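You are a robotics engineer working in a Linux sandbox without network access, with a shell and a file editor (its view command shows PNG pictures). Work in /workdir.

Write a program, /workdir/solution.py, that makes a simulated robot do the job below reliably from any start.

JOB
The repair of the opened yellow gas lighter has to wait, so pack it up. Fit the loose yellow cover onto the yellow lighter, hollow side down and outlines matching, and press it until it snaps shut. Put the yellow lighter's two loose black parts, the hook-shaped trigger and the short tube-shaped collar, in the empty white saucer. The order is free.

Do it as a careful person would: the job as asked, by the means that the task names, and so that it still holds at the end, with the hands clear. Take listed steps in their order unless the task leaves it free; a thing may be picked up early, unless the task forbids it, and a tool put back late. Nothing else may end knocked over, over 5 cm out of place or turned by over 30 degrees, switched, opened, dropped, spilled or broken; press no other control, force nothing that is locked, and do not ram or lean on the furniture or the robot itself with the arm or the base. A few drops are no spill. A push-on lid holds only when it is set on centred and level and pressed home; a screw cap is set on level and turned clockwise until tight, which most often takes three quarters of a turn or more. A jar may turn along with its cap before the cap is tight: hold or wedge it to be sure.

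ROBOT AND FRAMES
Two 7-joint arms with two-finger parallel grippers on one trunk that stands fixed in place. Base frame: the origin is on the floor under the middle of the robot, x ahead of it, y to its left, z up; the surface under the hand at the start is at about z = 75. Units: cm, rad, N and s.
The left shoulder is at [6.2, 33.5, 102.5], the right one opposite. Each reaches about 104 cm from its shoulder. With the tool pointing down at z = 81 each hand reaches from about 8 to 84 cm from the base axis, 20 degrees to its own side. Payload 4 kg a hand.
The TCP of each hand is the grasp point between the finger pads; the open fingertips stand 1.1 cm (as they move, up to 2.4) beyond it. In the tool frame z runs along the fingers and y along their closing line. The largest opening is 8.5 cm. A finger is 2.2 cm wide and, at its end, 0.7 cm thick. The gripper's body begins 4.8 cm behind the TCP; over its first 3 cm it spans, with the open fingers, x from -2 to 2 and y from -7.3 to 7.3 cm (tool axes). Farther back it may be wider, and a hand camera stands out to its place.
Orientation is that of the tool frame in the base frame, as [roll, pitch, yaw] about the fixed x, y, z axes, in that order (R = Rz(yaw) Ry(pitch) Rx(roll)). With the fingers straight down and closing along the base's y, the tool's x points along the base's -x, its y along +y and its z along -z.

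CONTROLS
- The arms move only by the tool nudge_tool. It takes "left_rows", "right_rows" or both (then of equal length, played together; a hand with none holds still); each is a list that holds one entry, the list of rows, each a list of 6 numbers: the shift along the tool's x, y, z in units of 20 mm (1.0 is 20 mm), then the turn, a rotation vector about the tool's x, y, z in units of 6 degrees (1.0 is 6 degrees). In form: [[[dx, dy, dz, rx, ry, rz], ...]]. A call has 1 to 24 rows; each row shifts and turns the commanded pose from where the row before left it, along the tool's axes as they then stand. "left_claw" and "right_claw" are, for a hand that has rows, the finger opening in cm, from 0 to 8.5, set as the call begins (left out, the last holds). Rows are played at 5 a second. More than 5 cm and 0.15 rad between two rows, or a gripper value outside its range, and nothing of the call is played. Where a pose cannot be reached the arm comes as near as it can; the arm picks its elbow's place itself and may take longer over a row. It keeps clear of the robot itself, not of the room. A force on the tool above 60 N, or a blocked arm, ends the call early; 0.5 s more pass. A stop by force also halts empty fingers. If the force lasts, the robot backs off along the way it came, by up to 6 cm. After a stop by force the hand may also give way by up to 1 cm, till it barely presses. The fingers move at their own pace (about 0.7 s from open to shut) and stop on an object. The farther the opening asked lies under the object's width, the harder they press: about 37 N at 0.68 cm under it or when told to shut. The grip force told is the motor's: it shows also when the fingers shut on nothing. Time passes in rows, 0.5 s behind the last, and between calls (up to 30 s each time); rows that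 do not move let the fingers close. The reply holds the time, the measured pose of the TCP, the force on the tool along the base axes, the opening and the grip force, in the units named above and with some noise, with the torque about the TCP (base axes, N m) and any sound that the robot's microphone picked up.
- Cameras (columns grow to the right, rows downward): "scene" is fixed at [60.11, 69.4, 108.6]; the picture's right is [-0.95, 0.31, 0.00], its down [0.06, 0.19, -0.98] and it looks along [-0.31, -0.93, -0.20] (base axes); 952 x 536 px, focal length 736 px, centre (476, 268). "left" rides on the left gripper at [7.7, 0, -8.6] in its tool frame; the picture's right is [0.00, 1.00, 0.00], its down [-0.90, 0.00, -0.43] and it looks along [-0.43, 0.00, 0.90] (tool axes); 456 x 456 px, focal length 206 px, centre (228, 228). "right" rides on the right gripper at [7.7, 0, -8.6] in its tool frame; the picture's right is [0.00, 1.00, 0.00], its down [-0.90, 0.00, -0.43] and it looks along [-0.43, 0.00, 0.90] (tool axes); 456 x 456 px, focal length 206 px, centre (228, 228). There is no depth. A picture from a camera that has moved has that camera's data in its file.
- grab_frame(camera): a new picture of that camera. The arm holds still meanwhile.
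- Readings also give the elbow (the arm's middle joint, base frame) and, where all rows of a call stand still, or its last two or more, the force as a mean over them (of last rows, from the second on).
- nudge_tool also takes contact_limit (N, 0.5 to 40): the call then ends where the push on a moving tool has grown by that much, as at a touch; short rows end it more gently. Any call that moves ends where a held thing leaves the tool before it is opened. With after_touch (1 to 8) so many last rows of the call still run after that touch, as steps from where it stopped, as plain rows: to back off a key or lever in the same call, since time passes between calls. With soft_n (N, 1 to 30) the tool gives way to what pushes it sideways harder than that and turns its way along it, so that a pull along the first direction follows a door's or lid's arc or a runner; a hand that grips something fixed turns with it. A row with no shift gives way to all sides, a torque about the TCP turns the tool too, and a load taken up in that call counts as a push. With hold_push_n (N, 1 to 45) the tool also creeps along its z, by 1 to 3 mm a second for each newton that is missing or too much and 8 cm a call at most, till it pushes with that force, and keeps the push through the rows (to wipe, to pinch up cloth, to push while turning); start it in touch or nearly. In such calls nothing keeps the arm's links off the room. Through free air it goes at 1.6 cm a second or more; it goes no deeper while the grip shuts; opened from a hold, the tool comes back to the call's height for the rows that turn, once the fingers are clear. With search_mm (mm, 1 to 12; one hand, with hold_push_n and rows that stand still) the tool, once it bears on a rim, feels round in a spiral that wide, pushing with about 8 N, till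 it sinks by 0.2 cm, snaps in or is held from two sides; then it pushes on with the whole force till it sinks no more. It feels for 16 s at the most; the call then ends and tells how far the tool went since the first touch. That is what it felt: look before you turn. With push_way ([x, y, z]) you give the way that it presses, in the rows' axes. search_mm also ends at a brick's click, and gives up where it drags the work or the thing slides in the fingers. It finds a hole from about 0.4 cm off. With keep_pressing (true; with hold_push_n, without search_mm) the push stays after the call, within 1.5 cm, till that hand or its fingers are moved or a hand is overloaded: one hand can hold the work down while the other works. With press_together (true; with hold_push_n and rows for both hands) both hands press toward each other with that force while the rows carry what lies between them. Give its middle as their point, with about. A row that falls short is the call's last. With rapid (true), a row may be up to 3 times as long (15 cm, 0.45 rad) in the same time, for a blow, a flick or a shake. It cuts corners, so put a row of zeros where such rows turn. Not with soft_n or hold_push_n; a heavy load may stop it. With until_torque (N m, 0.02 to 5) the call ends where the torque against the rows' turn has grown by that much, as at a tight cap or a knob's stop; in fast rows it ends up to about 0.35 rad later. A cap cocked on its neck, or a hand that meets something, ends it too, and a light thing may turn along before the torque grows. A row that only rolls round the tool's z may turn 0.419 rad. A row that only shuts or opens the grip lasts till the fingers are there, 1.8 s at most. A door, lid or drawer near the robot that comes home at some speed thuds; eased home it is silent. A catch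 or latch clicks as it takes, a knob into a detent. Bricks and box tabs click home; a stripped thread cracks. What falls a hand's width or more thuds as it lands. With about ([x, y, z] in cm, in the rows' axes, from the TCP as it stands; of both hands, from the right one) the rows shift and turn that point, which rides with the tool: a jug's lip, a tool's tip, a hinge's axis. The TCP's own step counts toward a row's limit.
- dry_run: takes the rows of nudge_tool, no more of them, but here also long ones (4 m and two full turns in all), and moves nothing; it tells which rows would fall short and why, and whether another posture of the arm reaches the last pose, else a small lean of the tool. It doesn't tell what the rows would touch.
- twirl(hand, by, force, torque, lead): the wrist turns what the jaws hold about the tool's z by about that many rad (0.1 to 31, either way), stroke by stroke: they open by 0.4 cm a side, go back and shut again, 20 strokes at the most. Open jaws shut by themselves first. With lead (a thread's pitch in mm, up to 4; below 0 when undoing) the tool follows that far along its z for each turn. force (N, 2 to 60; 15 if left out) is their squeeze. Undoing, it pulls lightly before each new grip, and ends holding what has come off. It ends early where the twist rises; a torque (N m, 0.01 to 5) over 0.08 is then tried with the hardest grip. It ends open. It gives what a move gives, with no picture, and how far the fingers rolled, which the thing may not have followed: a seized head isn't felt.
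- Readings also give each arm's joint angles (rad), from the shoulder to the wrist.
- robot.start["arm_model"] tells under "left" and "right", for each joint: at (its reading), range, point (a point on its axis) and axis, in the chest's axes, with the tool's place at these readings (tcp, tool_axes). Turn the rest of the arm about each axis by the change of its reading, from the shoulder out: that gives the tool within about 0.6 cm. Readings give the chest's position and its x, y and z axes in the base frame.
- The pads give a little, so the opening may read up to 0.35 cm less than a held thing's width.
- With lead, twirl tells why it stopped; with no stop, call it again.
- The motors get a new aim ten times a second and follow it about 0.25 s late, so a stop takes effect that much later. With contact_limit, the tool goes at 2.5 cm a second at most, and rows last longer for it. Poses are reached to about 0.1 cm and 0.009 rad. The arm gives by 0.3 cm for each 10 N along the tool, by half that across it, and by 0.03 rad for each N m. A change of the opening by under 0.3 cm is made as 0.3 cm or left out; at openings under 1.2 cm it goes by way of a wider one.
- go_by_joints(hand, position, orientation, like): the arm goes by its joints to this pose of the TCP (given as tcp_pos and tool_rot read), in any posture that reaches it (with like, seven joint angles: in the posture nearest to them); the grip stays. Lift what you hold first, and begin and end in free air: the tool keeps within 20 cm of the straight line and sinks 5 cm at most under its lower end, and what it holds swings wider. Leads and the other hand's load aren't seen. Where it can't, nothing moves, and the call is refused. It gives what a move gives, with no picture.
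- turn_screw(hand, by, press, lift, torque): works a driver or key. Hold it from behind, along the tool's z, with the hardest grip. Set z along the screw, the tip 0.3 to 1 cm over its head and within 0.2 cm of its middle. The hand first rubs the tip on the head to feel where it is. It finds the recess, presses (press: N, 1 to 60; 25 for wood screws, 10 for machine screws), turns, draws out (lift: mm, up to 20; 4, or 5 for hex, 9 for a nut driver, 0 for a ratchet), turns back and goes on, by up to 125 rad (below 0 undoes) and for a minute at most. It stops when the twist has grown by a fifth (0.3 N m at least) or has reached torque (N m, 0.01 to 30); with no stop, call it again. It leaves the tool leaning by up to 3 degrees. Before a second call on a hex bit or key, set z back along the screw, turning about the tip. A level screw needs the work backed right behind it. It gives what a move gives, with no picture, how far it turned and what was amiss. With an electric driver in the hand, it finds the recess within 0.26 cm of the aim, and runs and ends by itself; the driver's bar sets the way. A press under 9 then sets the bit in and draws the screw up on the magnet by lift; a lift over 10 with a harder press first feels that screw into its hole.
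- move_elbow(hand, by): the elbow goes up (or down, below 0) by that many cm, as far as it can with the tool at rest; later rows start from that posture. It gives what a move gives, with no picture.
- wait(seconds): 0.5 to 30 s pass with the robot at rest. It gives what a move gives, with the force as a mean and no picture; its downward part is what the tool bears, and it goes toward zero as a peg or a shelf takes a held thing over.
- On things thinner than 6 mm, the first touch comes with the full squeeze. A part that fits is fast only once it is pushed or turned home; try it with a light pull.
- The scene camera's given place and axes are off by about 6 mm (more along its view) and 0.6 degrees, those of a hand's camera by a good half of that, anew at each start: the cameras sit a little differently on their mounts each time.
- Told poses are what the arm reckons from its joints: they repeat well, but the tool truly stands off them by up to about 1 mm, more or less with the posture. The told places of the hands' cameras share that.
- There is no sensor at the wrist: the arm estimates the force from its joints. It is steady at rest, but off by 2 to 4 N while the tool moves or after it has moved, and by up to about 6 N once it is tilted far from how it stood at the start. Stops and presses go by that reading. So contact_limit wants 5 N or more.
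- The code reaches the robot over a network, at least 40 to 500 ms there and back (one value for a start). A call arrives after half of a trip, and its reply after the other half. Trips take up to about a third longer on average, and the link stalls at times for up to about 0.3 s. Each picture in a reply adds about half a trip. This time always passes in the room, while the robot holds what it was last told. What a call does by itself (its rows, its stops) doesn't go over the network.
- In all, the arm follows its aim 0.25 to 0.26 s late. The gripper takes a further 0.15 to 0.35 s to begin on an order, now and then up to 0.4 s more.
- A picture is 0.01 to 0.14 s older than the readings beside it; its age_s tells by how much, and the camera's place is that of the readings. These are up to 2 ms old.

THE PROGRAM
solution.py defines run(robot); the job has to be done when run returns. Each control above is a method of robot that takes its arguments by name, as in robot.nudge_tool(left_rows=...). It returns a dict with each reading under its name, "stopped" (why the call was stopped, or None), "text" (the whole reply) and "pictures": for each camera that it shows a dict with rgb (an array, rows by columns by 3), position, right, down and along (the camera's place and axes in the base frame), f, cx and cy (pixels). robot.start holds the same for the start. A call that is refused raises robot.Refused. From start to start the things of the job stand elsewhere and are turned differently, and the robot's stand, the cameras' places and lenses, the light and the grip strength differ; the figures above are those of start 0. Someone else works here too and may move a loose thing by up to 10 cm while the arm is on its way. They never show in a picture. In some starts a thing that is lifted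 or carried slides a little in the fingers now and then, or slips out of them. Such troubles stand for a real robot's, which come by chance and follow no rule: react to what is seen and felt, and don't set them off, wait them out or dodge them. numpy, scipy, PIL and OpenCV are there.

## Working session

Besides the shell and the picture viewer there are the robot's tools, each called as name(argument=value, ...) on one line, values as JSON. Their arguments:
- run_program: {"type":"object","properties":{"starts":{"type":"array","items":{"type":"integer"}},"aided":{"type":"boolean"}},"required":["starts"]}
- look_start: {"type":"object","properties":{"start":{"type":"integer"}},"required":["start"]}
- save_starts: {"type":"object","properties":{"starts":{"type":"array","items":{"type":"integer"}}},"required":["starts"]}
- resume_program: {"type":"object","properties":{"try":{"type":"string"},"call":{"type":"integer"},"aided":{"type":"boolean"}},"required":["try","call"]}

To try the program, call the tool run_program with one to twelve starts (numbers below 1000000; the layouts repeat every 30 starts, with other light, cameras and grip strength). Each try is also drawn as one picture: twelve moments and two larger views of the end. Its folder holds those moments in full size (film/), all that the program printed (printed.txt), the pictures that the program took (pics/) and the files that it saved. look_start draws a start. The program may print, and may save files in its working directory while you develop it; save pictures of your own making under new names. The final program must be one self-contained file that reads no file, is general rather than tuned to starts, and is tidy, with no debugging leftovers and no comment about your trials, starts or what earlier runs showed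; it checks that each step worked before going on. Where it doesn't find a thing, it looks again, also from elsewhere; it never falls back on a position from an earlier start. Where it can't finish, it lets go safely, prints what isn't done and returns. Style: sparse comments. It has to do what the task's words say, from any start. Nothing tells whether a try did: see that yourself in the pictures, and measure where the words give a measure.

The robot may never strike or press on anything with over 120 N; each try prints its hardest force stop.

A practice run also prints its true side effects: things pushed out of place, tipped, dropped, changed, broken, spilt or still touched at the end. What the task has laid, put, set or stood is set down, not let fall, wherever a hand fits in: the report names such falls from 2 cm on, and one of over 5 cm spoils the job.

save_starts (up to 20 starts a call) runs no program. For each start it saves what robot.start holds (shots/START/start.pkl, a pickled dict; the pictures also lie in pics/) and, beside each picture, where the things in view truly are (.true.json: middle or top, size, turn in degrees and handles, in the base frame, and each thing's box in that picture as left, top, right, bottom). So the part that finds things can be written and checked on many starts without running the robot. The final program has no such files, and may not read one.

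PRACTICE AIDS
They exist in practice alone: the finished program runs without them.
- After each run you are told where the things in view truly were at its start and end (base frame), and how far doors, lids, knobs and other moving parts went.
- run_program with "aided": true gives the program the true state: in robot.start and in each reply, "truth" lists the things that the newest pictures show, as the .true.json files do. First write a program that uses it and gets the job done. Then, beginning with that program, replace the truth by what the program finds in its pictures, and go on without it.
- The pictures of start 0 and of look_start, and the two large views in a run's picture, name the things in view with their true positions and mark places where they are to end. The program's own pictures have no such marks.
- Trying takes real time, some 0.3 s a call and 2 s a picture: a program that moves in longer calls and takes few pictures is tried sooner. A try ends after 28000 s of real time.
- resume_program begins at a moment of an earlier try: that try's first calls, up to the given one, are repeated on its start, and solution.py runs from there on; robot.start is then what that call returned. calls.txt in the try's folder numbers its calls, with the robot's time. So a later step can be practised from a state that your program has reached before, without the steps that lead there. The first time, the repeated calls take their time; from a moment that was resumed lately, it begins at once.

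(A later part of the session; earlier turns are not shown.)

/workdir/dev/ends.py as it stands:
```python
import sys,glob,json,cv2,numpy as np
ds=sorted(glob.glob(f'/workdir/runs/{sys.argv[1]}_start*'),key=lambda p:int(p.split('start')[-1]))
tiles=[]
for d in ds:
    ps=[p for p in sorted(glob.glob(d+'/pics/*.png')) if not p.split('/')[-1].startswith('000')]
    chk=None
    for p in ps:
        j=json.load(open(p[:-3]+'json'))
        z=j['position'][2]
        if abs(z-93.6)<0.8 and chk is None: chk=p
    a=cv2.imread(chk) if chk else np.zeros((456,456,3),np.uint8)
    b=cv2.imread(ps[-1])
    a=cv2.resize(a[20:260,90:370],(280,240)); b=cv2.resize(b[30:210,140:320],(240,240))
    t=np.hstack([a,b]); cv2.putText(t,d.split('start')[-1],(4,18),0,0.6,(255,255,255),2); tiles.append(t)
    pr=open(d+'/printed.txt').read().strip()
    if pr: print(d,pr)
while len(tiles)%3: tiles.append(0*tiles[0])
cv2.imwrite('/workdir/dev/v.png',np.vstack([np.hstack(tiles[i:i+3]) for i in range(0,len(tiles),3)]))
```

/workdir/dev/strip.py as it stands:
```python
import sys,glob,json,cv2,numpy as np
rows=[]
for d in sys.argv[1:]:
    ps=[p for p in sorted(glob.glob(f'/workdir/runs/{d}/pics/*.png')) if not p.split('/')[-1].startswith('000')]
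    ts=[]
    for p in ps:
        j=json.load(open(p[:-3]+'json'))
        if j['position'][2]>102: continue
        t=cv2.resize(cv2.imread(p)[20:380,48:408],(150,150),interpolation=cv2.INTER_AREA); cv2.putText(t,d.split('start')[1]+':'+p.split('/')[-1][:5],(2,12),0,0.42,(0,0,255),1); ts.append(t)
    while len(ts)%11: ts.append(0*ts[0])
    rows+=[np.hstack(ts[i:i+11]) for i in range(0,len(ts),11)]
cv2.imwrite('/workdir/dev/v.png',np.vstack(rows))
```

View /workdir/dev/v.png

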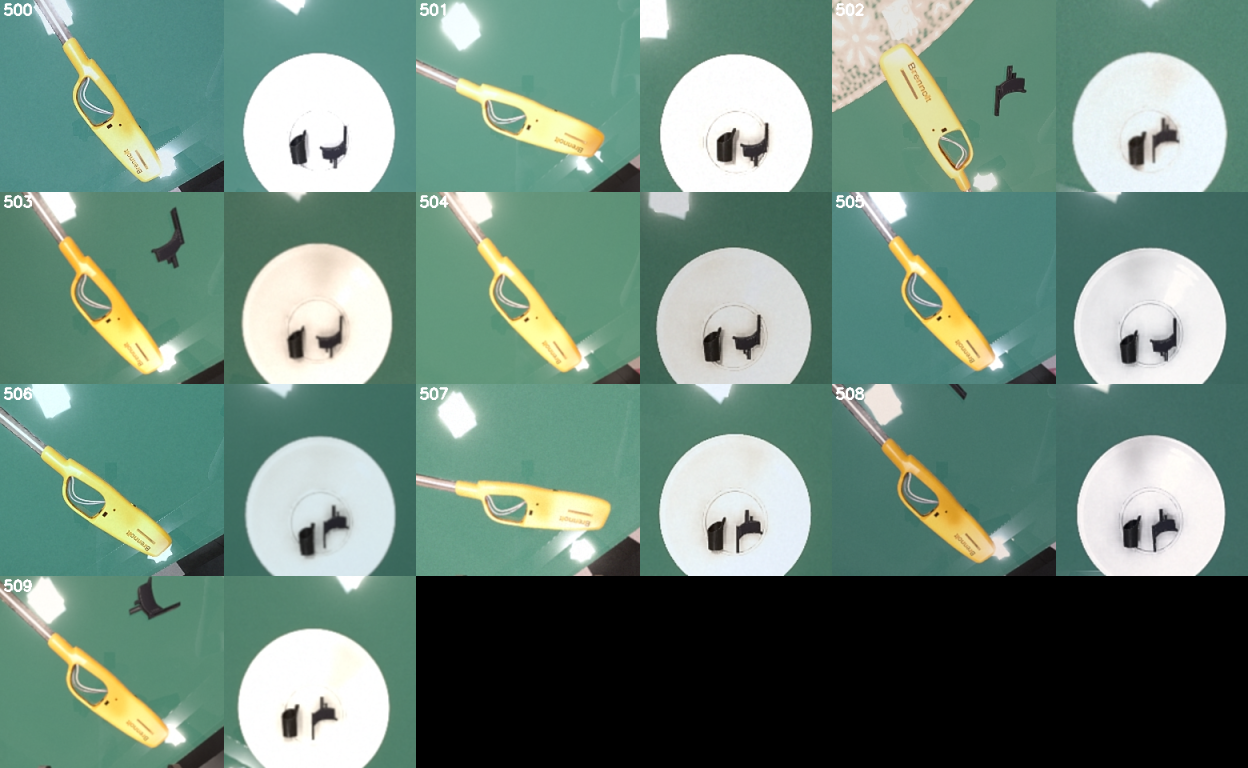

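```bash
cd /workdir; python3 dev/ends.py 075; python3 -c "
import cv2
im=cv2.imread('/workdir/dev/v.png'); cv2.imwrite('/workdir/dev/v_a.png',cv2.resize(im,None,fx=0.55,fy=0.55,interpolation=cv2.INTER_AREA))"; python3 dev/strip.py 079_start501 079_start502 079_start504 079_start506 079_start507
```

```text
/workdir/runs/075_start482 Not done: the trigger isn't in the saucer.
```

View /workdir/dev/v.png

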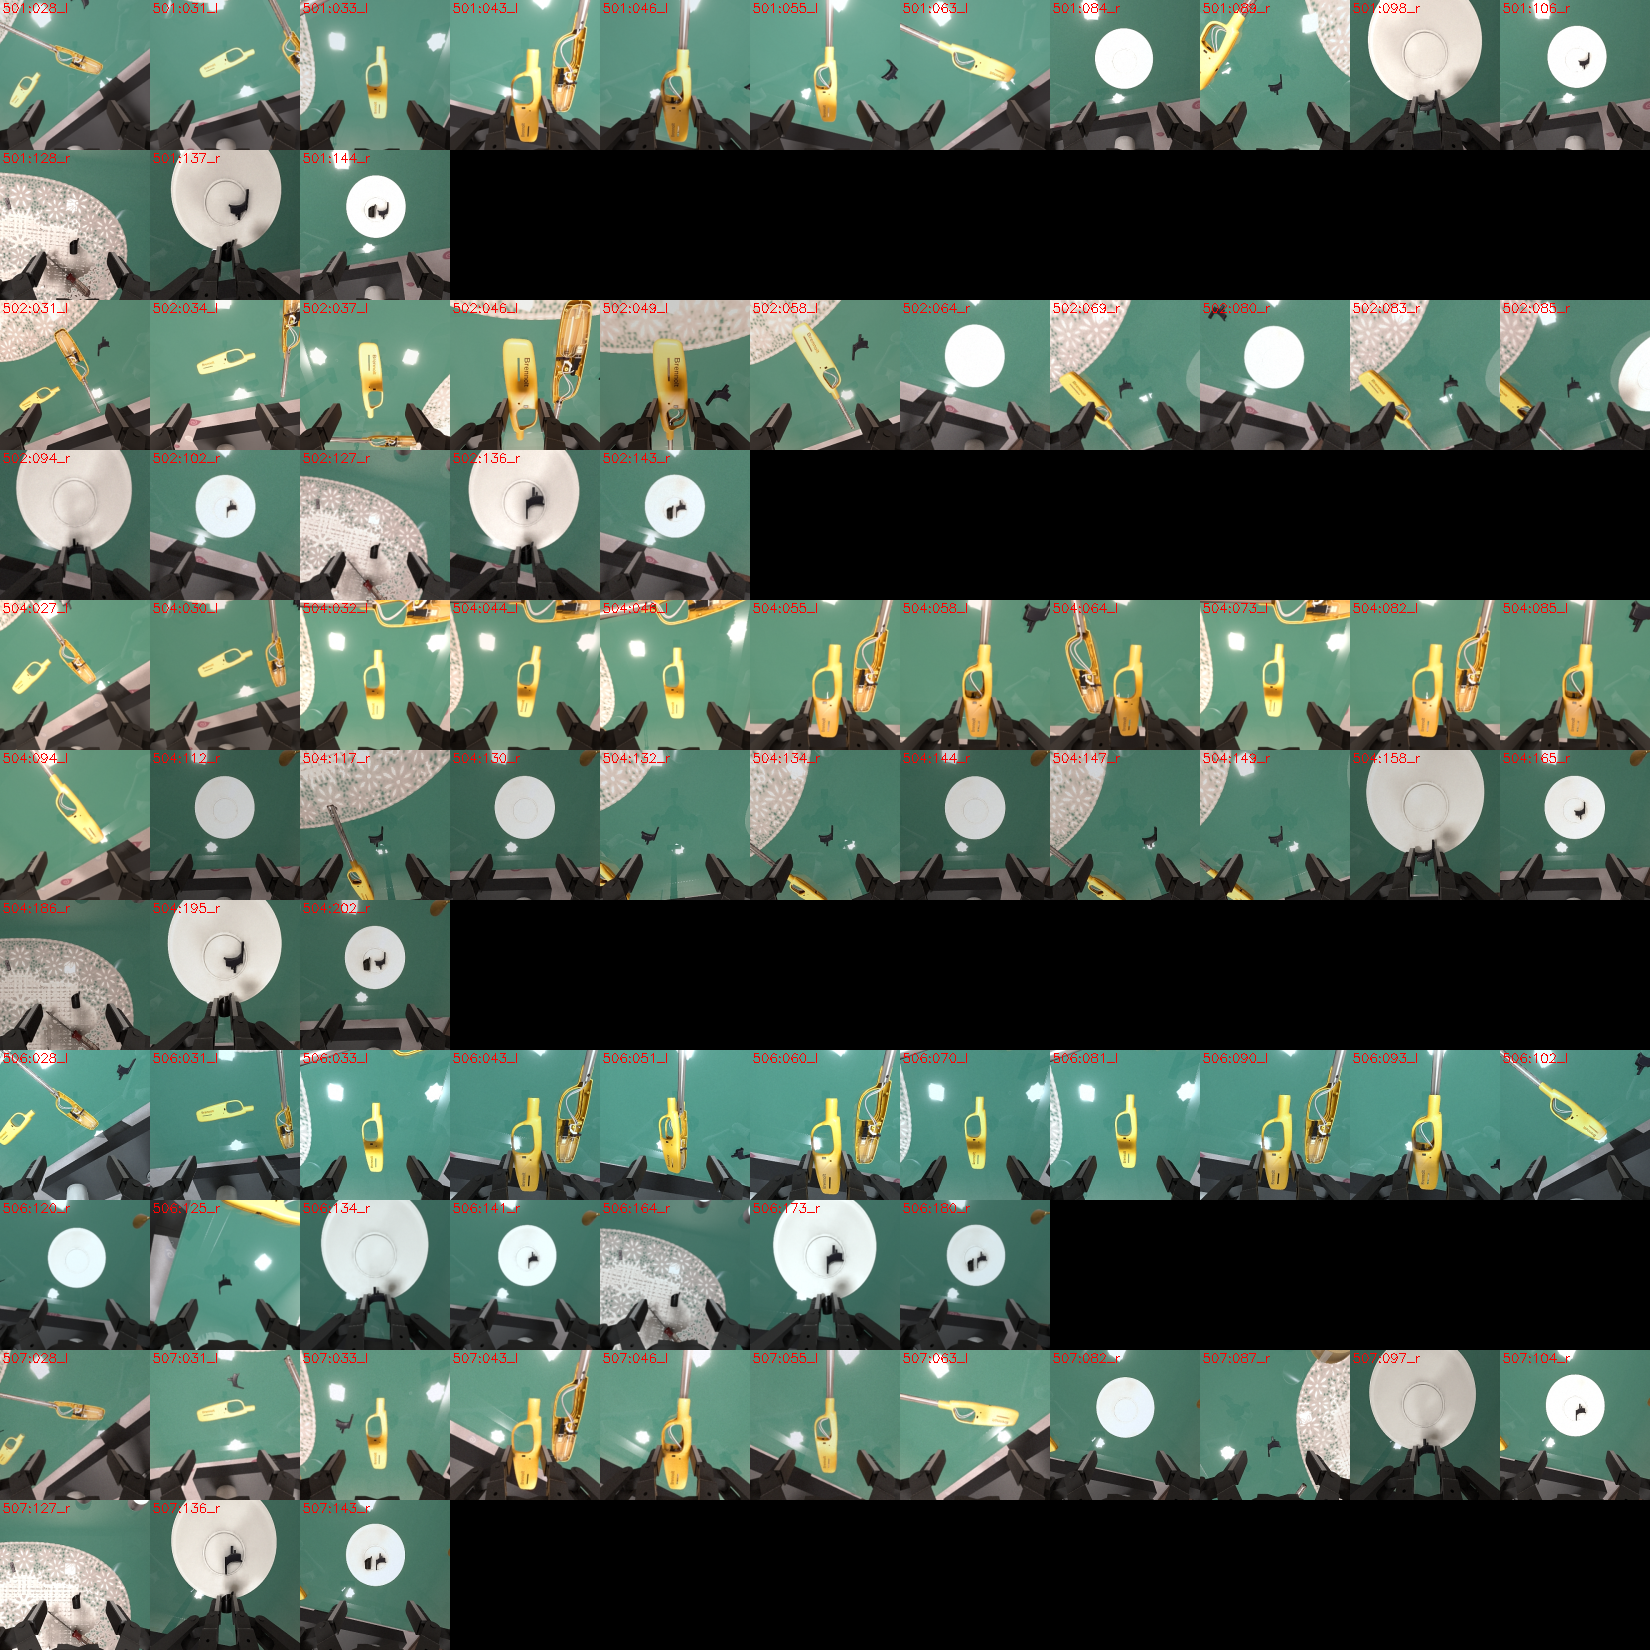

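View /workdir/dev/v_a.png

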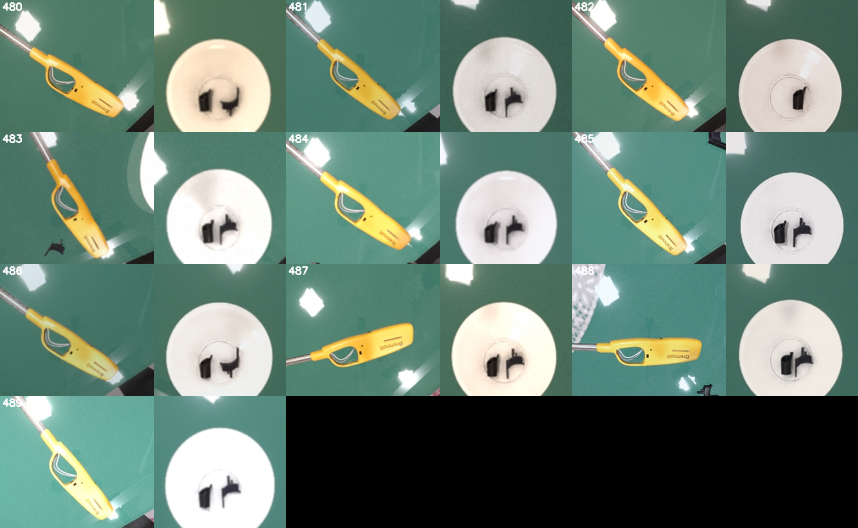

